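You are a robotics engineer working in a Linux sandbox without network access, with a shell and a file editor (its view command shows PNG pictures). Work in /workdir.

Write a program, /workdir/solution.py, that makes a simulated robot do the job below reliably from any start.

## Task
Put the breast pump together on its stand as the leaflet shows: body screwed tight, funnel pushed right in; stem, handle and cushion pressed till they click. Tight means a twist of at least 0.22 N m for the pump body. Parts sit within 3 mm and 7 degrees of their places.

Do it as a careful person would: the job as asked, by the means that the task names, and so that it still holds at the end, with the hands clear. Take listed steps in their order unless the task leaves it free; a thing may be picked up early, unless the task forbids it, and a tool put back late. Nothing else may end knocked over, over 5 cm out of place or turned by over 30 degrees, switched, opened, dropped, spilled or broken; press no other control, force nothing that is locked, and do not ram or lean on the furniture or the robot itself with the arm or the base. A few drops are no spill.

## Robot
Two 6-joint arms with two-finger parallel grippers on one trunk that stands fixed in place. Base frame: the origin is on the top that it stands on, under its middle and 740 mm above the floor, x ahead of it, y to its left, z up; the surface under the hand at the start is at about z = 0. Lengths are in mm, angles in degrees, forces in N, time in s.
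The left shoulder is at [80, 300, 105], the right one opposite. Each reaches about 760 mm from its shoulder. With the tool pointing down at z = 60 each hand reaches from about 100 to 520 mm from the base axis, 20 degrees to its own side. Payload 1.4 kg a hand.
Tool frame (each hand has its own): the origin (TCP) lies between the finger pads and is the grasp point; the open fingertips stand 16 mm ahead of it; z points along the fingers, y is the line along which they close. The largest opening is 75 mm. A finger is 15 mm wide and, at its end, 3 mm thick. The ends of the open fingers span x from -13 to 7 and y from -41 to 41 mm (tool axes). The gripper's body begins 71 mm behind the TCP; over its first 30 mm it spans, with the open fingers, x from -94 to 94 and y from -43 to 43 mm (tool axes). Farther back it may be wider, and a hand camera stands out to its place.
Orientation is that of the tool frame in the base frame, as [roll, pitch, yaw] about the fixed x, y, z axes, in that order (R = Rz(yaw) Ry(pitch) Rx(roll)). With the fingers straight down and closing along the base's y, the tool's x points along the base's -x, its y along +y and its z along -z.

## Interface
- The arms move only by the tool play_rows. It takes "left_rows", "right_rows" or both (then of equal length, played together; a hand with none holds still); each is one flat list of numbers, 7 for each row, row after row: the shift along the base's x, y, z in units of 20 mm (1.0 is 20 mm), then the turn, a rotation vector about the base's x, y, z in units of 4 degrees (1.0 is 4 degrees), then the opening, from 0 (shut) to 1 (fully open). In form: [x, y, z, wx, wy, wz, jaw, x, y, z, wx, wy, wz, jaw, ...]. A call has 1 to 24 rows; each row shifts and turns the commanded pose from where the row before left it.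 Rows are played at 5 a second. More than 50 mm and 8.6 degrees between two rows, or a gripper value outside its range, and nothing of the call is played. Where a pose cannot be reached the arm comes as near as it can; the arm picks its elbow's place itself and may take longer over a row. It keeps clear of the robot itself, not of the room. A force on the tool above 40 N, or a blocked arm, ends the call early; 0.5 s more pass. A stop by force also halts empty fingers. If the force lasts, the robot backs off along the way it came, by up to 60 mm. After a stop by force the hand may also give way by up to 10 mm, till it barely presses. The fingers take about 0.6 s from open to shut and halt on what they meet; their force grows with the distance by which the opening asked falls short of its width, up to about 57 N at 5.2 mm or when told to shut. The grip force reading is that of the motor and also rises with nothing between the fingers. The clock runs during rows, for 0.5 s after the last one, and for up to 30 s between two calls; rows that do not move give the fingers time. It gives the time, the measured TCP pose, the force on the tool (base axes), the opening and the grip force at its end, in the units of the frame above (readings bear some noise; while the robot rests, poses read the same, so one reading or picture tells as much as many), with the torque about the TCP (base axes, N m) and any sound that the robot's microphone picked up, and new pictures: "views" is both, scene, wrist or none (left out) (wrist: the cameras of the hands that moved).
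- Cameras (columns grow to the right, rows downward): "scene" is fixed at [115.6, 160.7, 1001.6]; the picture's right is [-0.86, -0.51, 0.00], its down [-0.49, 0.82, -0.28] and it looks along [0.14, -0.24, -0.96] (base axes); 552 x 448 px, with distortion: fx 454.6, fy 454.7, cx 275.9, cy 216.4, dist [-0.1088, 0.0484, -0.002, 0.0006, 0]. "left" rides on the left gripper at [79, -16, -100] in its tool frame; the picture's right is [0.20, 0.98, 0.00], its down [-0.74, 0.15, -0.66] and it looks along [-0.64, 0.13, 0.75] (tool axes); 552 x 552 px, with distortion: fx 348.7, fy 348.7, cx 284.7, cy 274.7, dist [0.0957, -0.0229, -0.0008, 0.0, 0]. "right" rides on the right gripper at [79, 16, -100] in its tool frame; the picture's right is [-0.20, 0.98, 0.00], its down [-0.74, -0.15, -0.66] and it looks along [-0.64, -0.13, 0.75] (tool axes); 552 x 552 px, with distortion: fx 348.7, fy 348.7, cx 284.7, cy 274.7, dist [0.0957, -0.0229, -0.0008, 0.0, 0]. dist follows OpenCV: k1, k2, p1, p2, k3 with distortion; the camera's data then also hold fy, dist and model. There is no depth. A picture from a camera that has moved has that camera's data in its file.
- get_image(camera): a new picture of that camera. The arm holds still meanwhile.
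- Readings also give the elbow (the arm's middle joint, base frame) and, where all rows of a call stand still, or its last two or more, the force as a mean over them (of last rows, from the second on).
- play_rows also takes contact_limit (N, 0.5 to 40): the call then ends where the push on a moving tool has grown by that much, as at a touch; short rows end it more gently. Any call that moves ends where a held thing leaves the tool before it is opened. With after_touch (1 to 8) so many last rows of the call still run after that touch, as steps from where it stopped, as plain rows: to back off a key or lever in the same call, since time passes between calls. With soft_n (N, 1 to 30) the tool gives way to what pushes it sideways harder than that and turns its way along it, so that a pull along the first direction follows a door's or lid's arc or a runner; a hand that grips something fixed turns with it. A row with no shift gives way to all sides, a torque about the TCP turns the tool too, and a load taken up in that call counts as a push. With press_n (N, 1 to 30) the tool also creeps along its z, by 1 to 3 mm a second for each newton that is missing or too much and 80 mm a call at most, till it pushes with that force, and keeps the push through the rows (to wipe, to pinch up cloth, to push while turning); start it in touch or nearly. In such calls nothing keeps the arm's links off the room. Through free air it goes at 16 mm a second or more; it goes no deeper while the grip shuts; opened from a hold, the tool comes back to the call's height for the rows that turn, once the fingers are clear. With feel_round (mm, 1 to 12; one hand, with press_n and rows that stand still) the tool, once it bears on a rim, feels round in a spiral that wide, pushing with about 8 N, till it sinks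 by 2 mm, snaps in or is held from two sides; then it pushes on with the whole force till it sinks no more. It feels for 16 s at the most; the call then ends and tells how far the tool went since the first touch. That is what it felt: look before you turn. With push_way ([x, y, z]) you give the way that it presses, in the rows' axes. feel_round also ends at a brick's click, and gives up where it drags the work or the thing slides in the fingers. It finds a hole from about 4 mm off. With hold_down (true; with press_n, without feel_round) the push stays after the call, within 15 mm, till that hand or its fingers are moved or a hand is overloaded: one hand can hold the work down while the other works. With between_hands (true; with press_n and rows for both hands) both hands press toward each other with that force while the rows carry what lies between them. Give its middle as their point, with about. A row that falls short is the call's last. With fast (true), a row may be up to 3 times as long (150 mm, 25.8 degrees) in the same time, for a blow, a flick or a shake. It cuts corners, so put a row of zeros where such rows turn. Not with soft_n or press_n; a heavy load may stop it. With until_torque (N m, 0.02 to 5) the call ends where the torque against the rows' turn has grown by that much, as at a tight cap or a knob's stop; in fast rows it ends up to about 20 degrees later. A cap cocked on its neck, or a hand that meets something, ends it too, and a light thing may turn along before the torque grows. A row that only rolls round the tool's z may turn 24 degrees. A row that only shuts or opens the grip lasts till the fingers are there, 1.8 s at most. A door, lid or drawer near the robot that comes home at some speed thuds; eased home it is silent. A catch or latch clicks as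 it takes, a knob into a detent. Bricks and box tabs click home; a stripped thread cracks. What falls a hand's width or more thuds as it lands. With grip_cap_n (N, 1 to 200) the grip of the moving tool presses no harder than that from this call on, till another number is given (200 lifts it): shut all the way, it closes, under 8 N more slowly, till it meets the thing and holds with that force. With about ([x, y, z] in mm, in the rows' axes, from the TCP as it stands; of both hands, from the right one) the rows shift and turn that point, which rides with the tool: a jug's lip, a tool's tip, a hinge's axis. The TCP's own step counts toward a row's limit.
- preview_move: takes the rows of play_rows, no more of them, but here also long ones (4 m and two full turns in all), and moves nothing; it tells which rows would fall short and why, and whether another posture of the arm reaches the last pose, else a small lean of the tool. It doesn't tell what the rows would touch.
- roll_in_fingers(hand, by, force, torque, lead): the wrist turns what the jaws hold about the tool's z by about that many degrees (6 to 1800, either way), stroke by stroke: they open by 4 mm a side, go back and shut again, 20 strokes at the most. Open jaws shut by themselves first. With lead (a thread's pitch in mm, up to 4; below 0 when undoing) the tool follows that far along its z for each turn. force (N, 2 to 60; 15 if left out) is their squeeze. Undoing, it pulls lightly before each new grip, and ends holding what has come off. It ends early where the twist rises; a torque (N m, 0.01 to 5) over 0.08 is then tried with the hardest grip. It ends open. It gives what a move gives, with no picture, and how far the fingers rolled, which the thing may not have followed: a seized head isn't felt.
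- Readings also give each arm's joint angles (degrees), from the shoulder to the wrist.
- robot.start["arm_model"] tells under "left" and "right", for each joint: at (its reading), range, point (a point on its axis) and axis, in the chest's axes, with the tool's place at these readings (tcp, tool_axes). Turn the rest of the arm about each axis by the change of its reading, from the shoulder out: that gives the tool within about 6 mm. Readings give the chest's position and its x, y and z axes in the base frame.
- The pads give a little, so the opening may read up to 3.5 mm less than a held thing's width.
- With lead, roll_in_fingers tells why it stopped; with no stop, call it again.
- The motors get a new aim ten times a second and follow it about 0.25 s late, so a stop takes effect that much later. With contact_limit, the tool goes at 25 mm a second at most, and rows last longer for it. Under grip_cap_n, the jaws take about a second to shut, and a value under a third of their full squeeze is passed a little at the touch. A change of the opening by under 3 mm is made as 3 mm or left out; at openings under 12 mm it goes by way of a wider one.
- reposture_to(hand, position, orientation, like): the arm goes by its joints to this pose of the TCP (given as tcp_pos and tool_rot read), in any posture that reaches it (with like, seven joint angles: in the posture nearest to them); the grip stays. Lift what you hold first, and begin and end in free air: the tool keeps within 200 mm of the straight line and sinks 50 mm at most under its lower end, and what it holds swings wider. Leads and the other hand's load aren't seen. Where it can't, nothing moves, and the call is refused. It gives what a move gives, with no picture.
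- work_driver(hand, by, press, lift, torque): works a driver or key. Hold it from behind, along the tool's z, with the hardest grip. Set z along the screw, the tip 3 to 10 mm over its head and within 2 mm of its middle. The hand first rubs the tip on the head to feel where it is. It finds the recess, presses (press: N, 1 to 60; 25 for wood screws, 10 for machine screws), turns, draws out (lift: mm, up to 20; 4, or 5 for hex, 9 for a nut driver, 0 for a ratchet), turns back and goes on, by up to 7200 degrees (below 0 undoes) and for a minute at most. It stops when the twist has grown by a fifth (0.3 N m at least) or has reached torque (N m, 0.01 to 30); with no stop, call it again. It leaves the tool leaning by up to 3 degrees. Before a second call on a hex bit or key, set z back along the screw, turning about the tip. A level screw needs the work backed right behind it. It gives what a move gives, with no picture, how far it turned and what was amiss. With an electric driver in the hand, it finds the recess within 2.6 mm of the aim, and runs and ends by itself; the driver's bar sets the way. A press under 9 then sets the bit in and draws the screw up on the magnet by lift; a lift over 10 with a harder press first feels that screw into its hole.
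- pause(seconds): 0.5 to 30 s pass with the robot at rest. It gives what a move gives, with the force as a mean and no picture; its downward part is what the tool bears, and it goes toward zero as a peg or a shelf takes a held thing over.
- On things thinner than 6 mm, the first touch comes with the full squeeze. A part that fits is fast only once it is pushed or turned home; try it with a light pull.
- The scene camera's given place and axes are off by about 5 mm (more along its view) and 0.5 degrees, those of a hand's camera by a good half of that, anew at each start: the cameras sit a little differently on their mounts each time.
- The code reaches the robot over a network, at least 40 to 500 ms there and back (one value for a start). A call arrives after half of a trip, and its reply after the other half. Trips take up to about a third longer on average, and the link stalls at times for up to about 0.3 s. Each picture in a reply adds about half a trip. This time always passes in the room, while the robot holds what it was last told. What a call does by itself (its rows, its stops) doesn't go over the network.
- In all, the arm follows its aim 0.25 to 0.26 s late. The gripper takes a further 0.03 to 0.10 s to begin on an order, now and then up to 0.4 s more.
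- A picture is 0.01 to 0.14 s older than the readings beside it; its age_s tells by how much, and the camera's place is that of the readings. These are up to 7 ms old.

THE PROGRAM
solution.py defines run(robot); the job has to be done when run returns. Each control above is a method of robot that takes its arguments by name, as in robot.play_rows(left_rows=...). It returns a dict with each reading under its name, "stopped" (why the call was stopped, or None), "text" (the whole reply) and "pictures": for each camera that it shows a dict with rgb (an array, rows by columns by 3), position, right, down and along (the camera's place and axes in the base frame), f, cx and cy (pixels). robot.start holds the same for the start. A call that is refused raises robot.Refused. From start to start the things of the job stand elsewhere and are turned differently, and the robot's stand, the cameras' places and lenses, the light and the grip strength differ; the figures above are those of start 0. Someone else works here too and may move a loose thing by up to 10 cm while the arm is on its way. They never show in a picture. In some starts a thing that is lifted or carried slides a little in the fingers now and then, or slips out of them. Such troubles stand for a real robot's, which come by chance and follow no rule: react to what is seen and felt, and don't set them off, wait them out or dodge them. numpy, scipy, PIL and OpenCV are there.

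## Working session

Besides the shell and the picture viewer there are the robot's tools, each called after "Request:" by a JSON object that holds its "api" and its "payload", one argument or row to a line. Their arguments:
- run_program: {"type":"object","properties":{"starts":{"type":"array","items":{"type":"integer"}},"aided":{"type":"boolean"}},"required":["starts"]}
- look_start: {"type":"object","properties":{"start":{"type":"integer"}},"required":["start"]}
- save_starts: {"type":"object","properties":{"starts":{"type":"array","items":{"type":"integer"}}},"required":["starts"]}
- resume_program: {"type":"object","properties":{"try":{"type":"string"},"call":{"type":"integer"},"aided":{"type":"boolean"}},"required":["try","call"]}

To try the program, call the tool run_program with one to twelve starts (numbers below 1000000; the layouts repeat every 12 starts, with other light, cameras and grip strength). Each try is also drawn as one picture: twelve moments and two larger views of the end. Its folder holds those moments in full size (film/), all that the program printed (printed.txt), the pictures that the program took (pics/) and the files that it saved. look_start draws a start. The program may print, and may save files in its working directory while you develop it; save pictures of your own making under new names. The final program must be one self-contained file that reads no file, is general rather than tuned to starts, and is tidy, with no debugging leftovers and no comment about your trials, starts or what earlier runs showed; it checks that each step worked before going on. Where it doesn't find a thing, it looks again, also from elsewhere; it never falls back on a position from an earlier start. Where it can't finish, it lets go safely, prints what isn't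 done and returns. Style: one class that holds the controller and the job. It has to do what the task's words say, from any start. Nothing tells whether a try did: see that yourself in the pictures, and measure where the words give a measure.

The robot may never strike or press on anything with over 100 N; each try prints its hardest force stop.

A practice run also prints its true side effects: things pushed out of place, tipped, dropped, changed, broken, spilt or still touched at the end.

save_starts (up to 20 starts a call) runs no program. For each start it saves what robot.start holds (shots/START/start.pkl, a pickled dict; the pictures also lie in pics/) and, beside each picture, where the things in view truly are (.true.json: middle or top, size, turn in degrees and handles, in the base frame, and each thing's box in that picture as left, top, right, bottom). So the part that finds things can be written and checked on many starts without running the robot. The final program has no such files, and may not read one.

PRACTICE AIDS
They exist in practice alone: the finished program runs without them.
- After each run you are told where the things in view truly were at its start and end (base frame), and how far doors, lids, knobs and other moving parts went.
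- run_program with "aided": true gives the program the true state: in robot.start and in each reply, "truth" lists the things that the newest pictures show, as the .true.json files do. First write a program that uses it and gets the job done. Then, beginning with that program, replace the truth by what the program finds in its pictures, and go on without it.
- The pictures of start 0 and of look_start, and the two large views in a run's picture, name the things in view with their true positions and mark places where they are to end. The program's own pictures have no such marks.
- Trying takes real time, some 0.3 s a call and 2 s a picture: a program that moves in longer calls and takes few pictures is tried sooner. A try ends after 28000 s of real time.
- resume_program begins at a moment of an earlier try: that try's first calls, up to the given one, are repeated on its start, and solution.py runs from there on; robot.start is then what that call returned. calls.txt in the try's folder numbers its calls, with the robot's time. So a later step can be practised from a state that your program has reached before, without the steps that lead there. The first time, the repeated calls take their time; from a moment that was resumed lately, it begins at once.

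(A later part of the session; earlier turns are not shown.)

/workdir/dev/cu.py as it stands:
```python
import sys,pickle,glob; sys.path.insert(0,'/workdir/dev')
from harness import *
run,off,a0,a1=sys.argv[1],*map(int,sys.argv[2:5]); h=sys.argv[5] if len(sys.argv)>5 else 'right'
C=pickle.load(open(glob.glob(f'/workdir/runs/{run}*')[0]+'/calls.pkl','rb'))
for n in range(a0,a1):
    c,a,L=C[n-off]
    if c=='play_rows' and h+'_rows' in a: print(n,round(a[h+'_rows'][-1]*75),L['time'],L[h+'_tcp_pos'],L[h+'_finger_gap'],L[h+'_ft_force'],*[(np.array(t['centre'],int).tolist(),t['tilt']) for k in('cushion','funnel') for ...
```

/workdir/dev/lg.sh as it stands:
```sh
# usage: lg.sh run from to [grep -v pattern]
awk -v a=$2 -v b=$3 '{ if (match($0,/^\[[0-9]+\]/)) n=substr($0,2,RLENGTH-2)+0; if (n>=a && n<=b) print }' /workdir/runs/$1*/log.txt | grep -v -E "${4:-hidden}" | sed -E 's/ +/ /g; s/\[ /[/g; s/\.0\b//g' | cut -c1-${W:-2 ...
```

```bash
cd /workdir; W=170 sh dev/lg.sh 077_start213 447 640 "hidden|tray q|stand q"; python3 dev/cu.py 077_start213 0 466 482; python3 dev/cu.py 077_start213 0 510 525
```

```text
[447] TRUE stand [315, -45, 12] t0 y98 | bottle [315, -45, 53] t0 y177 | body [309, -54, 136] t0 y55 | stem [316, -45, 201] t0 y-60 | handle [328, -27, 145] t0 y55 | funn
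[447] CHECKPOINT mount funnel cpu 44
[451] right cushion q0.80 s0.93 sur4 [-0.3 0.2 -0.1 -1.8 -4.1 1.4] d198 r-3.8 e[-0.2 -2.2 0.8] t0
[451] GRASP cushion right cost 1 lean 0 
[453] right cushion q0.74 s0.93 sur7 [-0.3 -0.2 -0.3 -1.8 -0.3 1.8] d171 r-2.2 e[-2.4 -1. 0.8] t0
[456] right cushion q0.74 s0.93 sur2 [-0.3 0.1 0.3 -0.9 -0.5 0.9] d143 r-1.2 e[-1.8 -0.5 0.5] t0
[459] gap 54
[461] right cushion q0.69 s0.90 sur1 [1.6 0.6 0.4 -0.3 1.2 -2.2] d139 r2.1 e[-1.7 -0.3 2.7] t0
[463] right body q0.72 s0.34 sur1 [0. 0. -0. 0.9 0.1 0.1] d245 r0.8 e[2.6 -1.7 -0.3] t0
[463] right funnel q0.49 s0.45 sur1 [0.2 0.2 0.1 0.2 -0.5 0.5] d187 r-0.8 e[3.3 -1.3 0.1] t57
[463] right cushion q0.63 s0.90 sur0 [0.3 0.7 -0.2 -0.1 0.2 -0.3] d141 r0.3 e[2.5 -1.7 -0.6] t55
[465] left body q0.63 s0.48 sur3 [-0.3 0.2 0.5 1.4 -1.2 0.3] d221 r0.6 e[2.6 -1.6 -0.3] t0
[465] left funnel q0.57 s0.64 sur1 [-0. -0.1 0. -0.8 0.1 -0. ] d219 r-0.7 e[3.8 -0.9 0.1] t57
[465] left cushion q0.51 s0.87 sur2 [0.1 -0.2 0. 0.2 0.3 -2. ] d226 r-0.7 e[2.7 -1.5 -0.3] t55
[470] right body q0.63 s0.35 sur1 [-0. -0.2 0. 0.7 -0.3 0.1] d235 r0.5 e[3. -1.2 -0.2] t0
[470] right funnel q0.56 s0.44 sur1 [0.3 0.1 0.1 0.2 -0.3 0.5] d176 r-0.7 e[3.7 -1. 0.2] t57
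[470] right cushion q0.63 s0.90 sur1 [0.2 0.2 -0.1 -0.3 -0.2 0.6] d142 r-0.7 e[4. -0.8 -0.6] t55
[471] left body q0.65 s0.51 sur1 [-0.2 0.1 0.3 -0.2 -0.4 -0.1] d221 r0.3 e[3.1 -1.2 -0.2] t0
[471] left funnel q0.55 s0.68 sur1 [-0.5 -0.2 0.1 -0.5 -0.2 0.1] d219 r-0.5 e[3.7 -1.1 0.1] t57
[471] left cushion q0.52 s0.60 sur1 [-0.3 -0.7 0. -0.2 -0.1 0.1] d225 r-0.3 e[3.9 -0.9 -0.6] t55
[475] right body q0.61 s0.41 sur1 [-0.4 0.2 0.1 1.3 1.2 -0.3] d224 r1.2 e[3. -1.2 -0.2] t0
[475] right funnel q0.63 s0.40 sur1 [0.1 0.6 -0.1 0.6 -0.6 1.3] d166 r-1.6 e[2.6 0.6 0.4] t57
[475] right cushion q0.62 s0.90 sur0 [0.1 0.1 0.1 -0.1 -0.1 0.4] d142 r-0.4 e[2. 0.8 -0.8] t55
[476] left body q0.64 s0.45 sur3 [0.4 0.1 0.6 -0. -0.9 0.1] d220 r1.1 e[1.7 -0.5 -0.3] t0
[476] left funnel q0.64 s0.62 sur2 [-0.6 -0.1 -0. -0.9 0. -0. ] d218 r-0.7 e[2.5 -0.3 0. ] t57
[476] left cushion q0.56 s0.49 sur1 [-0.4 -0.2 0. 0.1 0.1 -0.3] d225 r-0.2 e[2.1 0.7 -0.8] t55
[476] in cushion 6 [3.2 5.7 0.2] F [1.4 -1. 0.7] gap 42.2
[480] ! play_rows None ['heard: thud']
[481] TROUBLE the cushion has got away [('mount', 2007), ('put_in', 1971), ('let_go', 1610), ('lose', 957)]
[484] find scene cushion 0.53/0.29
[484] FOUND cushion scene 0.53 [249.5 -140.1 29.2] true [240, -149, 21] z[-2, 45] t166 y-26 err [9.9 8.4 -6.3] t177.5 y-90
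[486] find right cushion 0.30/0.03
[486] right cushion q0.32 s0.85 sur0 [0.2 0.9 1.7 -2.3 -0.9 1.4] d198 r2.6 e[9.9 8.4 -6.3] t166
[486] right cushion q0.31 s0.96 sur2 [0.2 3.3 -3.6 5.5 6.3 -5.9] d198 r-10.6 e[9.9 8.4 -6.3] t166
[486] TROUBLE the cushion is not where it was [('mount', 2007), ('put_in', 1962), ('pick', 1540), ('examine', 1338), ('miss', 1380)]
[488] find scene cushion 0.54/0.30
[490] find right cushion 0.51/0.00
[490] FOUND cushion right 0.51 [233. -162.8 0.9] true [240, -149, 21] z[-2, 45] t166 y-26 err [-6.8 -10.3 -6. ] t14.2 y90
[492] find right cushion 0.34/0.03
[492] right cushion q0.45 s0.96 sur14 [-1. -1.2 0. 6. -4.1 -7.5] d199 r9.3 e[-6.8 -10.3 -6. ] t166
[492] right cushion q0.45 s0.95 sur9 [0. -0.2 -0.1 5.4 -3. -6.8] d199 r8.2 e[-6.8 -10.3 -6. ] t166
[492] GRASP cushion right cost 1.7 lean 7 
[496] right cushion q0.54 s1.00 sur21 [0.7 -0.1 0.1 -1.3 -4.5 0.3] d173 r-1.7 e[-2.6 -8.6 -13.2] t166
[499] right cushion q0.55 s1.00 sur10 [0.7 0.9 -0.8 -1.5 -1.2 1.8] d143 r-2.5 e[0.6 -7.4 -15.6] t166
[501] gap 47.5
[503] right cushion q0.51 s0.88 sur2 [4.9 -1.2 1.8 1.2 2.5 -2.5] d140 r2.9 e[0.7 -7. -15.9] t165
[506] right funnel q0.57 s0.37 sur25 [2. -0.8 0.1 -1.2 -2.4 0.5] d189 r-0.8 e[7. -3.4 0.8] t58
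[506] right cushion q0.48 s0.89 sur3 [1.1 -1.4 1.5 1.2 0.4 -1.3] d143 r1.5 e[15.7 10.8 -11.6] t128
[506] right cushion q0.48 s0.90 sur1 [2.1 -2.1 1.8 1.5 0.9 -1.7] d143 r1.9 e[15.7 10.8 -11.6] t128
[508] left body q0.59 s0.53 sur4 [0. -0.3 -0. 1. -1.4 1.2] d270 r1.1 e[2.2 -2.2 0.4] t0
[508] left funnel q0.59 s0.67 sur5 [0.8 0.5 -0. -0. -0.3 -0.9] d263 r-0.3 e[5.8 -2.7 0.8] t58
[508] left cushion q0.20 s0.91 sur1 [0.1 0.4 -0.2 0.3 0.4 -0. ] d271 r-0.3 e[16.2 11.1 -10.9] t129
[508] left cushion q0.26 s0.78 sur5 [-15.6 12.5 -0.3 -7.1 -9.5 -2.8] d271 r3 e[16.2 11.1 -10.9] t129
[513] right funnel q0.24 s0.37 sur1 [-0.4 -0.2 0. -0.1 0.2 0.1] d179 r0 e[5.9 -2.6 0.6] t58
[513] right funnel q0.50 s0.39 sur1 [1.7 -0.9 0. -0.1 -0.2 0.5] d179 r-0.6 e[5.9 -2.6 0.6] t58
[513] right cushion q0.50 s0.90 sur3 [0.8 -1. 1.4 0.7 0.3 -0.8] d143 r0.9 e[15.4 11.4 -11.5] t129
[514] left body q0.60 s0.53 sur2 [0.2 -0. -0. 0.1 -0.8 0.4] d270 r0.8 e[2.4 -2.2 0.4] t0
[514] left funnel q0.56 s0.72 sur1 [-0.2 0.7 0. -0.6 -0.1 -0. ] d261 r-0 e[4.8 -2. 0.4] t58
[514] left cushion q0.31 s0.63 sur1 [-0.1 0.8 -0.2 0.2 0.2 -0.1] d265 r-0.1 e[15.6 11.6 -11.6] t129
[514] left cushion q0.47 s0.64 sur17 [-1.6 -0.5 0.2 4.4 1.9 -16.3] d265 r-2.2 e[15.6 11.6 -11.6] t129
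[518] right funnel q0.47 s0.34 sur0 [0.1 -0. 0.1 -0.1 -0.4 0.5] d171 r-0.6 e[4.8 -2.1 0.5] t58
[518] right funnel q0.48 s0.35 sur0 [0. -0.3 0. 0.3 -0.5 1.1] d171 r-1.1 e[4.8 -2.1 0.5] t58
[518] right funnel q0.48 s0.35 sur0 [0.6 -0.9 -0.4 1.3 0.2 2.2] d171 r-2.3 e[4.8 -2.1 0.5] t58
[518] right cushion q0.47 s0.90 sur4 [0.5 -0.5 1.5 0.4 0.2 -0.4] d144 r0.5 e[15.9 11.6 -11.5] t129
[518] right cushion q0.49 s0.89 sur1 [1.1 -1.3 2.4 0.7 0.5 -0.8] d144 r0.9 e[15.9 11.6 -11.5] t129
[519] left body q0.60 s0.53 sur1 [0.3 0.1 -0. 0. -0.9 0.2] d270 r1 e[2. -2.1 0.4] t0
[519] left funnel q0.55 s0.72 sur0 [-0.3 0.4 0. -0.4 -0.3 -0.1] d261 r-0.2 e[4.6 -2. 0.4] t58
[519] left cushion q0.42 s0.57 sur1 [-0.2 1. -0.2 0. 0.1 -0.3] d262 r-0.1 e[16. 11.6 -11.5] t129
[519] left cushion q0.54 s0.45 sur6 [-1.4 1.5 -0.1 -5.4 -5.2 -7.7] d262 r2.8 e[16. 11.6 -11.5] t129
[519] in cushion 6 [6.6 -0.4 2.2] F [-0.3 0.6 1.2] gap 42.2
[523] ! play_rows None ['heard: thud']
[524] TROUBLE the cushion has got away [('mount', 2007), ('put_in', 1971), ('let_go', 1610), ('lose', 957)]
[527] find scene cushion 0.42/0.01
[529] find right cushion 0.00/0.00
[530] find scene cushion 0.40/0.02
[535] find right cushion 0.00/0.00
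[536] find scene cushion 0.44/0.02
[542] find left cushion 0.47/0.11
[542] FOUND cushion left 0.47 [140.5 -284.2 28.4] true [138, -275, 15] z[0, 29] t180 y-110 err [3.2 -9.1 -1.1] t177.3 y-180
[544] GRASP cushion right cost 9 lean 155 
[546] right cushion q0.57 s1.00 sur32 [-0.3 1.6 -0.8 4.5 8.2 -9.7] d164 r-11 e[3.2 -9.1 -1.1] t180
[546] right cushion q0.59 s1.00 sur5 [-1.2 2.2 -0.7 4.3 7.8 -10.1] d164 r-11.4 e[3.2 -9.1 -1.1] t180
[549] right cushion q0.57 s1.00 sur0 [-0. 0.2 0.5 0. 0.2 -0.8] d133 r-0.8 e[-1.8 -1.3 7.2] t180
[553] gap 49.8
[555] right cushion q0.55 s0.93 sur1 [0.4 0.4 -0. 3. 2. 0.3] d129 r-0.2 e[1.8 -2.5 8.3] t180
[557] right cushion q0.49 s0.92 sur4 [0.8 -1.4 0.3 0.1 0.1 1.3] d129 r1.3 e[-4.7 -2.6 2.7] t95
[564] find right cushion 0.60/0.00
[564] right cushion q0.06 s1.00 sur9 [1.9 2.5 0. 0.8 -7.6 -4.3] d197 r0.8 e[33.3 -19.7 14. ] t47
[564] right cushion q0.19 s0.89 sur13 [-2.5 -6.3 0.7 5.5 25.2 -22.5] d197 r-7.5 e[33.3 -19.7 14. ] t47
[564] TROUBLE the cushion is not where it was [('mount', 2007), ('put_in', 1962), ('pick', 1545), ('examine', 1338), ('miss', 1380)]
[566] find scene cushion 0.65/0.00
[566] FOUND cushion scene 0.65 [160. -468.5 7.1] true [152, -455, 19] z[-17, 54] t47 y-54 err [3.9 -3.3 -2.4] t49.2 y120
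[568] find right cushion 0.73/0.00
[568] FOUND cushion right 0.73 [156.3 -464.9 12.5] true [152, -455, 19] z[-17, 54] t47 y-54 err [0.7 -0.1 3.5] t46.3 y120
[568] GRASP cushion right cost 1.4 lean 14 
[570] right cushion q0.75 s1.00 sur8 [0.3 -0.6 -0.3 2. -1.2 0.2] d161 r-0.5 e[0.7 -0.1 3.5] t47
[573] right cushion q0.59 s1.00 sur6 [0.3 0.3 -0.1 1.4 -0.6 0.8] d143 r-1.2 e[1.3 0.3 1.7] t47
[578] gap 49.8
[580] right cushion q0.60 s0.89 sur1 [1.2 4.7 1.8 -2.3 0.7 -1.9] d140 r2.2 e[1.3 0.9 1.1] t47
[583] right funnel q0.60 s0.32 sur1 [0.7 0.1 -0. 0. -0.3 0.3] d191 r-0.4 e[4.2 -1.4 0.5] t58
[583] right cushion q0.62 s0.89 sur4 [-0.4 0.1 1.6 -0. 0.1 0. ] d141 r0 e[4.1 -1.7 0.4] t53
[585] left body q0.59 s0.54 sur3 [0.3 -0.1 -0.5 1.1 -0.5 0.3] d262 r0.3 e[1.6 -1.5 0.4] t0
[585] left funnel q0.57 s0.69 sur0 [0.3 -0.2 -0. -0.1 0.1 0.3] d260 r-0.3 e[4.1 -1.2 0.4] t58
[585] left cushion q0.54 s0.87 sur3 [-0.5 -0.3 -0.1 -0. 0.3 -2.5] d267 r-0.5 e[4.1 -1.7 1.3] t53
[588] right cushion q0.55 s0.89 sur7 [-0.7 0.4 1.4 0.3 -0.3 -0.8] d143 r0.7 e[5.2 -0.1 0.7] t53
[589] left body q0.60 s0.55 sur1 [0.2 0. -0.5 0.2 0.1 0. ] d262 r0 e[1.9 -1.6 0.4] t0
[589] left funnel q0.58 s0.69 sur0 [0.2 -0.2 0. 0. 0. 0.2] d260 r-0.2 e[4. -1.5 0.5] t58
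[589] left cushion q0.59 s0.61 sur1 [-0.1 -0.6 -0.1 0.2 -0.3 -0.2] d265 r-0.1 e[5.2 -0.1 0.5] t53
[593] right cushion q0.53 s0.88 sur7 [-0.6 0.1 1.6 0.2 -0.2 -0.4] d143 r0.4 e[4.9 0.6 -0.2] t53
[594] left body q0.61 s0.55 sur1 [0.2 0.1 -0.5 -0. -0. 0.1] d262 r0.1 e[1.9 -1.6 0.4] t0
[594] left funnel q0.58 s0.71 sur0 [0.2 -0.1 0.1 -0.1 -0.2 0.3] d261 r-0.3 e[4.4 -1.7 0.5] t58
[594] left cushion q0.56 s0.49 sur1 [-0.3 -0.4 -0.1 -0.2 0.3 -0.1] d264 r-0.2 e[4.9 0.6 -0.3] t53
[594] in cushion 6 [1. 5.4 0.1] F [1.2 0.7 3.1] gap 40.7
[605] right funnel q0.42 s0.43 sur23 [1.5 -1.4 0.3 -2.6 -2.6 0.1] d172 r-0.8 e[5.2 -3.8 0.5] t58
[605] right funnel q0.35 s0.46 sur8 [2.1 -1.5 0.2 -2.6 -1.9 0.5] d172 r-1 e[5.2 -3.8 0.5] t58
[605] right funnel q0.44 s0.57 sur1 [0.3 -0.7 0.5 -1.5 -5.9 5.7] d172 r-7 e[5.2 -3.8 0.5] t58
[605] right cushion q0.43 s0.76 sur1 [1.2 -1.3 0.1 -0.4 0.9 -3. ] d154 r3 e[10.2 1. 2. ] t51
[605] right cushion q0.43 s0.78 sur1 [0.7 -2.3 0.2 0.1 0.6 -2.7] d154 r2.6 e[10.2 1. 2. ] t51
[605] right cushion q0.43 s0.78 sur0 [0.7 -2.3 0. 0. 0.7 -2.7] d154 r2.7 e[10.2 1. 2. ] t51
[606] GRASP handle left cost 1.3 lean 56 
[608] left handle q0.26 s0.51 sur15 [0.5 -0.1 -1.1 0.6 -3.5 0.4] d131 r0.5 e[-3. 2.4 -0.2] t0
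[608] left handle q0.26 s0.47 sur27 [0.6 -0.7 -6.2 2.3 -5.1 -1.4] d131 r0.4 e[-3. 2.4 -0.2] t0
[608] left handle q0.30 s0.46 sur11 [-4. 0.1 1.2 2.7 -13. -4.9] d131 r3.2 e[-3. 2.4 -0.2] t0
[609] TROUBLE the handle is not where it was [('mount', 2009), ('poke', 1808), ('press_home', 1754), ('grasp', 1507), ('miss', 1380)]
[609] gap 74.9
[613] find scene stand 0.75/0.00
[613] FOUND stand scene 0.75 [314.6 -47.4 0.4] true [315, -45, 12] z[0, 24] t0 y98 err [-0.3 -2.4 0.4] t0.6 y3
[616] right funnel q0.48 s0.44 sur0 [0.3 -0.3 -0.3 -0.2 -0.3 0.6] d216 r-0.7 e[2.9 -1. 0.9] t58
[616] right funnel q0.53 s0.32 sur3 [1.1 5.4 1. 0.2 0.2 -0.6] d216 r1.7 e[2.9 -1. 0.9] t58
[616] right funnel q0.64 s0.28 sur2 [-0.4 6.5 2.9 -0.9 -1.7 -1.5] d216 r2.5 e[2.9 -1. 0.9] t58
[616] right cushion q0.46 s1.00 sur5 [4.1 -7. 0.4 -3. -3.9 7.3] d199 r-8.7 e[11.9 -0.8 -2.7] t51
[616] right cushion q0.46 s1.00 sur3 [4.2 -7.2 0.7 -3. -3.8 7.3] d199 r-8.6 e[11.9 -0.8 -2.7] t51
[616] right cushion q0.46 s1.00 sur1 [4.2 -7.1 0.3 -3. -3.9 7.3] d199 r-8.7 e[11.9 -0.8 -2.7] t51
[616] PLACE cushion [None, True] [3.2 1.1 8.1] true [260, -108, 178] z[137, 219] t51 y110 err [3.7 -1.1 0.3] t57.9 y-70
[619] right funnel q0.30 s0.46 sur17 [1.7 -0.9 -1.3 -2.9 -1.7 2.9] d172 r-3.3 e[0.2 -4.2 -0.1] t58
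[619] right funnel q0.32 s0.47 sur6 [1.5 0.1 1.2 -4.3 -1.9 2.7] d172 r-3.1 e[0.2 -4.2 -0.1] t58
[619] right funnel q0.32 s0.51 sur3 [1.5 0.5 0.2 -4.4 -2.4 4.1] d172 r-4.6 e[0.2 -4.2 -0.1] t58
[619] right cushion q0.29 s0.88 sur10 [1. -3.2 1.2 0.1 -1.4 -2.8] d154 r1.5 e[6.7 -0.9 1.1] t51
[619] right cushion q0.31 s0.85 sur4 [-0.3 -3.3 0.9 -1.8 -4.3 -4.1] d154 r1.7 e[6.7 -0.9 1.1] t51
[619] right cushion q0.31 s0.84 sur1 [-0.3 -3.2 0.7 -1.9 -4.2 -4.3] d154 r1.9 e[6.7 -0.9 1.1] t51
[626] right funnel q0.33 s0.26 sur1 [-1.2 -1.7 1.1 -2.3 -0.7 -3.4] d190 r3.9 e[2.2 -6.2 -0.1] t58
[626] right funnel q0.33 s0.26 sur1 [-1. -2.1 0.8 -2.5 0.1 -4.4] d190 r5.2 e[2.2 -6.2 -0.1] t58
[626] right funnel q0.35 s0.25 sur1 [-0.9 -2.3 -0. -4. 1.9 -8. ] d190 r9.5 e[2.2 -6.2 -0.1] t58
[629] GRASP handle left cost 1.2 lean 56 
[631] left handle q0.12 s0.51 sur0 [0.4 -1.2 0.4 -2.4 -0.3 0.2] d130 r2.1 e[-10.7 4.5 0.4] t0
[631] left handle q0.12 s0.51 sur0 [0.4 -1.2 0.4 -2.3 -0.3 0.2] d130 r2.1 e[-10.7 4.5 0.4] t0
[631] left handle q0.12 s0.51 sur0 [0.7 -1.5 0.6 -1.4 -0.2 -0.1] d130 r1.3 e[-10.7 4.5 0.4] t0
[632] TROUBLE the handle is not where it was [('mount', 2009), ('poke', 1808), ('press_home', 1754), ('grasp', 1507), ('miss', 1380)]
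[632] gap 74.9
466 0 716.8 [252.2, -138.7, 196.9] 42.2 [-0.5, -1.3, 1.7] ([261, -121, 192], 55) ([285, -88, 164], 57) 
467 0 717.8 [255.2, -137.4, 195.0] 42.2 [0.5, 0.0, 1.5] ([264, -120, 190], 55) ([285, -88, 164], 57) 
468 0 718.8 [255.1, -137.4, 194.9] 42.2 [1.2, -0.6, 1.3] ([264, -120, 190], 55) ([285, -88, 164], 57) 
469 0 719.8 [255.1, -138.5, 195.4] 42.2 [0.3, 0.2, 1.3] ([263, -120, 191], 55) ([285, -88, 164], 57) 
472 0 721.3 [255.6, -136.5, 193.7] 42.2 [0.8, -1.3, 1.1] ([265, -119, 189], 55) ([285, -88, 164], 57) 
473 0 722.3 [256.6, -137.1, 193.7] 42.2 [-1.0, 0.3, -1.2] ([265, -119, 189], 55) ([285, -88, 164], 57) 
474 0 724.1 [261.4, -131.9, 187.3] 42.2 [1.4, -1.0, 0.7] ([271, -115, 183], 55) ([285, -88, 164], 57) 
477 0 726.7 [263.7, -128.2, 184.5] 42.2 [-0.5, -0.6, -1.2] ([273, -111, 180], 55) ([286, -88, 164], 56) 
478 0 727.7 [264.1, -124.5, 184.6] 42.2 [-3.2, -2.3, 0.2] ([273, -107, 181], 57) ([287, -84, 166], 57) 
479 0 728.7 [264.2, -124.5, 184.6] 42.2 [-1.9, -2.2, 0.2] ([273, -107, 181], 57) ([287, -84, 166], 57) 
480 75 730.3 [265.2, -124.5, 183.7] 74.9 [-1.3, -0.4, -1.0] ([240, -149, 21], 166) ([281, -86, 164], 58) thud
481 75 731.9 [252.4, -143.8, 200.6] 74.9 [-0.3, 1.5, -2.0] ([240, -149, 21], 166) ([281, -86, 164], 58) 
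510 0 795.6 [253.2, -137.9, 195.5] 42.2 [0.2, -0.6, -1.0] ([249, -132, 201], 129) ([281, -86, 164], 58) 
511 0 796.6 [253.4, -137.0, 196.8] 42.2 [1.3, -0.4, 0.6] ([250, -131, 202], 129) ([281, -86, 164], 58) 
512 0 797.6 [254.3, -137.3, 196.5] 42.2 [0.8, 0.9, 1.7] ([250, -131, 202], 129) ([281, -86, 164], 58) 
515 0 799.5 [252.0, -134.3, 195.6] 42.2 [1.4, -0.9, 2.9] ([248, -128, 200], 129) ([281, -86, 164], 58) 
516 0 800.5 [252.1, -135.1, 195.0] 42.2 [-0.7, -0.4, -1.3] ([248, -129, 200], 129) ([281, -86, 164], 58) 
517 0 802.3 [256.4, -130.2, 190.6] 42.2 [-0.3, 0.6, 1.2] ([252, -124, 196], 129) ([281, -86, 164], 58) 
520 0 805.1 [255.2, -128.3, 194.9] 42.2 [0.5, 0.9, 1.8] ([251, -122, 200], 127) ([281, -86, 164], 58) 
521 0 806.1 [257.2, -125.3, 194.3] 42.2 [-0.8, -1.0, -0.7] ([253, -119, 200], 127) ([281, -86, 164], 58) 
522 0 807.1 [257.3, -125.6, 193.6] 42.2 [0.5, 1.8, 1.2] ([253, -119, 199], 127) ([281, -86, 164], 58) 
523 75 808.7 [257.6, -125.1, 193.2] 74.9 [1.2, 0.5, 0.6] ([138, -275, 15], 180) ([281, -86, 164], 58) thud
524 75 810.3 [243.0, -142.1, 210.1] 74.9 [0.4, -0.1, -1.9] ([138, -275, 15], 180) ([281, -86, 164], 58) 
```

```bash
cd /workdir; W=170 sh dev/lg.sh 077_start208 528 600 "hidden|tray q|stand q"; python3 dev/cu.py 077_start208 0 520 560
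```

```text
[534] right funnel q0.48 s0.35 sur4 [0.9 -0.6 0.1 0.1 -0.5 -0.1] d173 r-0.2 e[-0.1 1.6 -0.6] t58
[534] right cushion q0.40 s0.75 sur2 [0.4 -2.3 0. 0.3 2. -2.2] d156 r2.7 e[3.5 9.2 1.3] t50
[534] right cushion q0.40 s0.75 sur1 [0.6 -2.5 -0. 0.4 2.1 -2.3] d156 r2.7 e[3.5 9.2 1.3] t50
[534] right cushion q0.41 s0.75 sur0 [0.7 -2.6 -0.9 0.4 2.2 -2.4] d156 r2.8 e[3.5 9.2 1.3] t50
[535] GRASP handle left cost 2.1 lean 49 
[537] left handle q0.66 s0.58 sur9 [0.3 -0. -1.7 1. -0.3 0. ] d136 r-0.2 e[-2.5 2.5 -0.6] t0
[540] left handle q0.68 s0.69 sur7 [0.2 0.5 -1.2 1. 0.5 -0.1] d128 r-0.8 e[-2. 2.8 -0.7] t0
[542] gap 48.6
[544] F4 [-0.2 -1. 1.7] off [-0.5 0.1 -1.2] gap 32.5 | H [-0.8 0.1 1.5] [-0.7 -0. -0.2]
[545] F4 [-0.7 -1.5 2.3] off [-0.4 0.1 -1.2] gap 32.5 | H [-0.1 -0.3 0.4] [-0.7 -0.1 -0.2]
[546] F4 [-0.1 -1. 1.2] off [-0.4 0.1 -1.3] gap 32.5 | H [-0.6 0.3 1.5] [-0.7 -0.1 -0.2]
[547] F8 [-1. -3.3 3.7] off [-0.5 0.8 -2. ] gap 32.1 | H [0.8 1.8 3.3] [-1.5 -0.9 0.1]
[548] F12 [-3.1 -6.8 5.3] off [0.7 0.3 -2.9] gap 32.1 | H [0.8 3.4 3.3] [-1.7 -1.8 -0.3]
[549] F16 [-2.7 -6.7 7.8] off [1.2 1.6 -2.8] gap 31.6 | H [3. 6.3 8.2] [-2.4 -2.6 -0.5]
[550] F19 [-4.6 -12. 11.3] off [1.7 2.2 -3. ] gap 31.5 | H [3.6 10.6 10. ] [-2.7 -4.1 -0.3]
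[551] F22 [-7.1 -13.5 8.4] off [2.8 1.4 -5.3] gap 31.5 | H [3.6 10.9 13.4] [-3.4 -4.7 -0.7]
[552] F24 [-8.4 -18.7 12.4] off [2.3 1.9 -7.7] gap 31.5 | H [3.3 14.8 11.6] [-4. -4.9 -0.7]
[553] F26 [-9.2 -21.7 14.6] off [3.1 2.4 -8.1] gap 31.3 | H [2.8 13. 11.7] [-3.6 -4.8 -0.9]
[554] F28 [-9.2 -21.5 17.4] off [2.8 2.7 -8.6] gap 31.3 | H [6.1 17.4 16. ] [-4.3 -4.9 -0.9]
[555] F30 [-11.3 -25.1 20.5] off [3.4 2.3 -9.2] gap 31.3 | H [5.8 20.2 18.5] [-4.9 -4.4 -1.4]
[556] F32 [-12.6 -27.2 19.9] off [2.9 3.1 -9. ] gap 31.3 | H [4.2 19.2 17.6] [-4.7 -4.3 -2.1]
[557] ! play_rows stopped in row 3 (right hand): the force on the tool passed its limit at 40 N (the readings are from after the stop); the commanded pose is now the meas
[557] F34 [-6.4 -15.1 8.8] off [3.6 2.7 -2.5] gap 31.1 | H [0.4 7.1 5.1] [-1.5 -2.7 -0.2]
[563] right funnel q0.43 s0.34 sur0 [-0.3 -0.2 -0.1 -0.2 0. -0.1] d183 r0.4 e[0. 1.1 -0.6] t58
[563] right funnel q0.46 s0.39 sur0 [-0.3 -0.1 0.1 -0.2 -0. 0.1] d183 r0.2 e[0. 1.1 -0.6] t58
[563] right funnel q0.45 s0.39 sur0 [-0. -0.2 -0.3 0.3 -0.4 1.3] d183 r-1.2 e[0. 1.1 -0.6] t58
[563] right cushion q0.42 s0.76 sur1 [0.2 0.6 -0. 0. 0.7 -2.1] d168 r1.7 e[4.9 8.4 1.7] t51
[563] right cushion q0.42 s0.76 sur0 [0.3 0.6 0.1 -0. 0.7 -2.2] d168 r1.8 e[4.9 8.4 1.7] t51
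[563] right cushion q0.43 s0.74 sur0 [0.3 0.6 -0. -0.1 0.8 -2.3] d168 r2 e[4.9 8.4 1.7] t51
[563] PLACE cushion [True] [0.5 -1.4 0.6] true [258, 81, 178] z[145, 210] t51 y-30 err [5.9 9.2 0.8] t56.8 y-61
[563] TROUBLE the cushion is not home [('mount', 2014)]
[569] left funnel q0.50 s0.46 sur2 [0.8 0.2 -0.2 -0.7 0. -0.6] d205 r-0.5 e[0.5 1.7 -0.4] t58
[569] left cushion q0.70 s0.83 sur9 [-3.4 -5.3 0.3 -1.6 -6.8 7.4] d200 r-5.6 e[5.8 9.3 0.7] t51
[569] PLACE cushion [None, True] [5. 5.3 5.7] true [258, 81, 178] z[145, 210] t51 y-30 err [-1.7 5.3 2. ] t50.7 y-66
[573] right funnel q0.42 s0.40 sur2 [0.5 -0.4 0.1 1. -0.4 -0.2] d175 r-0.4 e[0.4 2. -0.5] t58
[573] right funnel q0.41 s0.40 sur1 [0.7 -0.5 0. 1.1 -0.1 -0.3] d175 r-0.4 e[0.4 2. -0.5] t58
[573] right funnel q0.36 s0.52 sur0 [0.5 -0.5 -0.9 3.3 -2.3 5. ] d175 r-6.3 e[0.4 2. -0.5] t58
[573] right cushion q0.38 s0.82 sur2 [-0.2 0.6 -0.3 0.7 0.7 -1.3] d158 r0.8 e[4.8 8.8 1.5] t51
[573] right cushion q0.44 s0.93 sur5 [-0.6 -4.5 -1.5 4.9 -3.2 3.8] d158 r-5.9 e[4.8 8.8 1.5] t51
[573] right cushion q0.55 s0.93 sur2 [-2. -5. -2. 6.4 -5.7 6.2] d158 r-9.2 e[4.8 8.8 1.5] t51
[581] right funnel q0.37 s0.34 sur0 [-0.8 0.1 0.8 -1.6 -0.3 -0.9] d193 r1.6 e[-4.5 -5.6 -2. ] t58
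[581] right funnel q0.37 s0.34 sur0 [-0.8 0. 0.8 -1.5 -0.4 -0.9] d193 r1.6 e[-4.5 -5.6 -2. ] t58
[581] right funnel q0.38 s0.34 sur0 [-0.6 0.3 0.7 -2.1 0.2 -1.4] d193 r2.3 e[-4.5 -5.6 -2. ] t58
[583] GRASP handle left cost 2.1 lean 49 
[585] left handle q0.69 s0.58 sur2 [-0.1 1.3 -0.3 9.4 0.9 0.2] d136 r-6.7 e[-4.5 -4.5 -0.6] t0
[589] left handle q0.66 s0.70 sur2 [0.7 0.2 0.1 1.5 0.5 0.2] d127 r-1.5 e[-0.8 2.9 -1. ] t0
[593] gap 48.6
[595] F4 [-0.5 -0.3 2.6] off [0.4 0.3 -2.4] gap 33 | H [1.1 1.3 0.8] [-1.2 -1.4 -0. ]
[596] F4 [-0.8 -0.4 2.1] off [1. 0.9 -2.5] gap 32.8 | H [0.6 0.7 -0.2] [-1.2 -1.4 -0. ]
[597] F4 [-1.3 -0.3 1.5] off [1. 1. -2.5] gap 32.8 | H [0. 1.1 0.7] [-1.2 -1.4 -0. ]
[598] F8 [-2.9 -3.9 1.8] off [1.5 1.4 -3.8] gap 32.3 | H [3.2 2.1 4.1] [-1.7 -1.7 -0.1]
[599] F12 [-3.7 -7.9 4.7] off [1.6 2.2 -5.2] gap 32.1 | H [5.3 5.6 5. ] [-2.3 -2.5 -0.3]
[600] F16 [-6.3 -12.2 7.3] off [2.6 2. -6.1] gap 32.1 | H [4.8 7.2 6.6] [-3.2 -2.8 -0.5]
521 0 757.9 [238.4, 70.3, 208.4] 39.4 [-1.4, -0.4, 1.2] ([261, 88, 181], 57) ([276, 111, 165], 56) 
522 0 758.9 [240.1, 72.3, 209.7] 39.4 [-1.3, -2.6, 3.2] ([263, 90, 183], 58) ([277, 113, 167], 56) 
523 0 759.9 [240.6, 72.7, 210.1] 39.4 [-1.4, -2.0, 1.6] ([263, 91, 183], 57) ([278, 114, 167], 56) 
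524 0 761.0 [240.7, 72.7, 210.0] 39.4 [-1.4, -3.3, 0.7] ([263, 91, 183], 57) ([278, 114, 167], 56) 
525 0 762.0 [240.1, 73.3, 209.6] 39.4 [0.1, -1.6, 4.8] ([263, 91, 183], 57) ([278, 114, 167], 56) 
526 0 763.1 [239.8, 72.0, 208.6] 39.4 [-0.1, -0.4, 3.1] ([263, 90, 182], 57) ([277, 113, 167], 56) 
527 0 764.1 [239.6, 72.2, 208.4] 39.4 [-0.1, -1.8, 3.7] ([263, 90, 182], 57) ([277, 113, 167], 56) 
528 0 765.1 [240.0, 71.6, 208.1] 39.4 [-1.4, -1.5, 4.2] ([263, 90, 182], 57) ([277, 113, 166], 57) 
529 75 767.2 [240.4, 72.1, 209.4] 75.0 [-0.3, -1.2, -0.1] ([259, 80, 178], 50) ([274, 108, 164], 58) 
530 75 768.8 [227.4, 47.2, 217.5] 75.0 [1.1, 0.9, -0.1] ([259, 79, 178], 50) ([274, 108, 164], 58) 
532 33 773.4 [227.2, 46.5, 216.6] 32.5 [0.8, 1.7, 0.1] ([259, 79, 178], 50) ([274, 108, 164], 58) 
533 33 774.6 [233.4, 61.1, 220.8] 32.5 [0.3, 0.5, 0.5] ([259, 79, 178], 50) ([274, 108, 164], 58) 
535 33 776.5 [234.8, 65.9, 215.1] 32.5 [1.0, 1.1, 0.8] ([259, 79, 178], 50) ([274, 108, 164], 58) 
543 33 789.0 [239.4, 75.3, 207.8] 32.5 [-1.3, -2.6, 0.0] ([260, 81, 179], 48) ([275, 108, 164], 57) 
544 33 790.3 [238.9, 75.4, 206.6] 32.5 [-0.2, -1.0, 1.7] ([260, 80, 178], 49) ([275, 108, 164], 58) 
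545 33 791.5 [239.0, 75.4, 206.6] 32.5 [-0.7, -1.5, 2.3] ([260, 80, 178], 50) ([274, 108, 164], 58) 
546 33 792.8 [239.0, 75.4, 206.5] 32.5 [-0.1, -1.0, 1.2] ([260, 80, 178], 50) ([274, 108, 164], 58) 
547 33 794.0 [238.9, 76.2, 205.8] 32.1 [-1.0, -3.3, 3.7] ([260, 81, 178], 49) ([274, 108, 164], 58) 
548 33 795.2 [240.2, 75.7, 204.8] 32.1 [-3.1, -6.8, 5.3] ([260, 81, 177], 50) ([274, 107, 164], 59) 
549 33 796.5 [240.6, 77.0, 205.0] 31.6 [-2.7, -6.7, 7.8] ([261, 81, 178], 50) ([274, 107, 164], 57) 
550 33 797.7 [241.1, 77.5, 204.8] 31.5 [-4.6, -12.0, 11.3] ([262, 81, 179], 50) ([275, 106, 164], 56) 
551 33 799.0 [242.3, 76.9, 202.4] 31.5 [-7.1, -13.5, 8.4] ([262, 80, 179], 50) ([275, 106, 164], 56) 
552 33 800.2 [241.8, 77.5, 200.0] 31.5 [-8.4, -18.7, 12.4] ([262, 80, 179], 50) ([275, 106, 164], 56) 
553 33 801.4 [242.7, 78.1, 199.6] 31.3 [-9.2, -21.7, 14.6] ([263, 80, 179], 50) ([276, 106, 164], 56) 
554 33 802.7 [242.4, 78.4, 199.1] 31.3 [-9.2, -21.5, 17.4] ([262, 80, 179], 50) ([275, 106, 164], 56) 
555 33 803.9 [243.0, 77.9, 198.5] 31.3 [-11.3, -25.1, 20.5] ([262, 81, 179], 50) ([275, 106, 164], 56) 
556 33 805.2 [242.4, 78.7, 198.7] 31.3 [-12.6, -27.2, 19.9] ([263, 81, 179], 50) ([275, 106, 164], 56) 
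557 33 806.3 [243.0, 78.1, 205.3] 31.1 [-6.4, -15.1, 8.8] ([263, 81, 179], 50) ([276, 107, 164], 56) 
558 33 808.0 [241.8, 77.8, 206.3] 31.1 [0.2, 0.3, 2.6] ([261, 82, 179], 50) ([275, 107, 164], 57) 
559 25 809.6 [240.1, 77.0, 202.7] 24.5 [-0.7, -0.5, -0.6] ([260, 80, 177], 51) ([275, 107, 164], 59) 
```

```bash
cd /workdir; W=150 sh dev/lg.sh 077_start208 62 178 "hidden|tray q|stand q|bottle q" | grep -E "in body|TROUBLE|GRASP|gap|body q|PLACE|TRUE" | awk 'NR<14 || /in body|TROUBLE|PLACE/'; echo; W=150 sh dev/lg.sh 077_start212 62 190 "hidden|tray q|stand q|bottle q" | grep -E "in body|TROUBLE|GRASP|gap|body q|PLACE|TRUE" | awk 'NR<14 || /in body|TROUBLE|PLACE/'
```

```text
[62] in valve 0 [1.1 1.1 0.2] F [0.3 -0.7 0.5] gap 11.6
[65] PLACE valve [True] [0.9 -0.6 0.3] true [299, 152, 96] z[77, 114] t0 y12 err [-1.9 -0. -0.9] t0.9 y-75
[66] TRUE stand [298, 152, 12] t0 y-156 | bottle [299, 152, 53] t0 y-145 | valve [299, 152, 96] t0 y12 |
[70] left body q0.67 s1.00 sur1 [0.2 0.5 -0.2 -2.3 1.6 1. ] d201 r0.8 e[-1.8 -1.2 -0.7] t0
[70] GRASP body left cost 0.5 lean 35 
[72] left body q0.67 s0.86 sur0 [-0.1 0.1 -0.5 0. 0.1 -0.1] d183 r0.1 e[-0.7 0.2 -0.2] t0
[75] left body q0.64 s0.90 sur0 [-0.1 0.1 -0.3 -0.3 -0.1 -0.3] d156 r0.2 e[-0.5 0.1 -0.2] t0
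[79] gap 48.5
[81] left body q0.64 s0.96 sur0 [0. 0. -1.3 0. -0.1 0.1] d153 r-0.1 e[-0.3 0.5 -0.5] t0
[83] left body q0.60 s0.96 sur1 [-0.1 -0.1 0.8 0. -0.1 -0.1] d153 r0.1 e[1. -0.7 -0.3] t0
[85] left body q0.62 s0.96 sur0 [-0. 0. 0.4 -0. -0. -0. ] d153 r-0 e[1.4 0.8 0.1] t0
[88] right body q0.54 s0.87 sur2 [-0.4 -0.3 -0.5 0.3 -1.8 1. ] d220 r1.3 e[1.2 0.3 -1.5] t0
[93] left body q0.63 s0.96 sur1 [-0. 0.1 0.5 -0.6 0.3 -0.3] d153 r0.6 e[-0.4 -0.7 -0.4] t1
[99] in body 6 [4.9 11.8 1.5] F [0.4 1.7 9.3] gap 48.5
[112] in body 6 [1.5 12.2 0.8] F [-2.9 1.9 13.6] gap 48.5
[122] in body 6 [3.2 13. 3. ] F [-3.5 1.7 14. ] gap 48.5
[133] in body 6 [0.4 12.6 1.2] F [-3.1 1.8 12.9] gap 48.5
[144] in body 6 [2.1 12.8 2.2] F [-3.8 2. 14.3] gap 48.5
[154] in body 6 [2.1 13.1 2.5] F [-3.1 1.4 11.4] gap 48.5
[155] TROUBLE the body does not go in [('mount', 2007), ('put_in', 1964), ('insert', 1691)]

[71] in valve 16 [0.6 15.8 0.2] F [2.2 -2.9 1.7] gap 11.5
[72] in valve 0 [0.7 0. 0.1] F [0.8 -2.8 1.9] gap 11.5
[75] PLACE valve [True] [0.1 -0.3 0.4] true [305, -37, 96] z[77, 114] t0 y-176 err [2.3 0.6 0.1] t0.9 y-39
[76] TRUE stand [305, -36, 12] t0 y102 | bottle [305, -37, 53] t0 y-101 | valve [305, -37, 96] t0 y-176 |
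[80] left body q0.70 s0.92 sur3 [-0.2 0.3 0.3 -2.2 -0.5 -2.7] d199 r2 e[1.2 -0.2 0.3] t0
[80] GRASP body left cost 0.8 lean 35 
[82] left body q0.70 s0.87 sur4 [-0.2 0.4 -0.8 -1.1 1.8 -1.7] d181 r2.5 e[0.1 1. -0.6] t0
[84] left body q0.67 s0.90 sur2 [-0. 0.3 -0.3 -0.9 0.6 -1. ] d155 r1.3 e[0.9 1. -1.2] t0
[87] gap 48.5
[89] left body q0.68 s0.96 sur1 [0.1 0.5 -1.4 -1.2 0.5 -0. ] d152 r0.8 e[1.2 1.3 -2.1] t0
[91] left body q0.67 s0.96 sur1 [-0.1 -0.1 0.4 -0.3 0.1 -0.3] d153 r0.5 e[3.4 1.1 1.6] t0
[93] left body q0.71 s0.96 sur0 [-0. -0. 0.3 -0.2 0.2 -0.1] d153 r0.3 e[5.1 2. 2.5] t0
[96] right body q0.65 s0.87 sur6 [0.7 0.4 1. 2.1 -0. -0.5] d218 r-0.6 e[3.8 0.8 1.1] t1
[105] in body 6 [2.1 12.5 1.5] F [-0.8 0.8 9.5] gap 48.5
[117] in body 6 [1.9 12.6 1.4] F [-3.9 5.5 6.4] gap 48.5
[128] in body 6 [2.5 12.6 1.4] F [-0.5 1.3 10.6] gap 48.5
[138] in body 6 [1.8 11.9 0.6] F [-1.3 1.2 11.6] gap 48.5
[149] in body 6 [2.2 12.6 1.2] F [-0.8 2.3 11.1] gap 48.5
[162] in body 6 [2.3 12.6 1.5] F [-0.6 1.2 8.9] gap 48.5
[163] TROUBLE the body does not go in [('mount', 2007), ('put_in', 1964), ('insert', 1691)]
[187] in body 6 [0.8 7.3 0.4] F [1. -3.3 4.9] gap 48.5
[190] PLACE body [True] [1.3 5.7 1.6] true [316, -36, 142] z[95, 189] t0 y174 err [3. -0.1 0.7] t1.1 y174
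```

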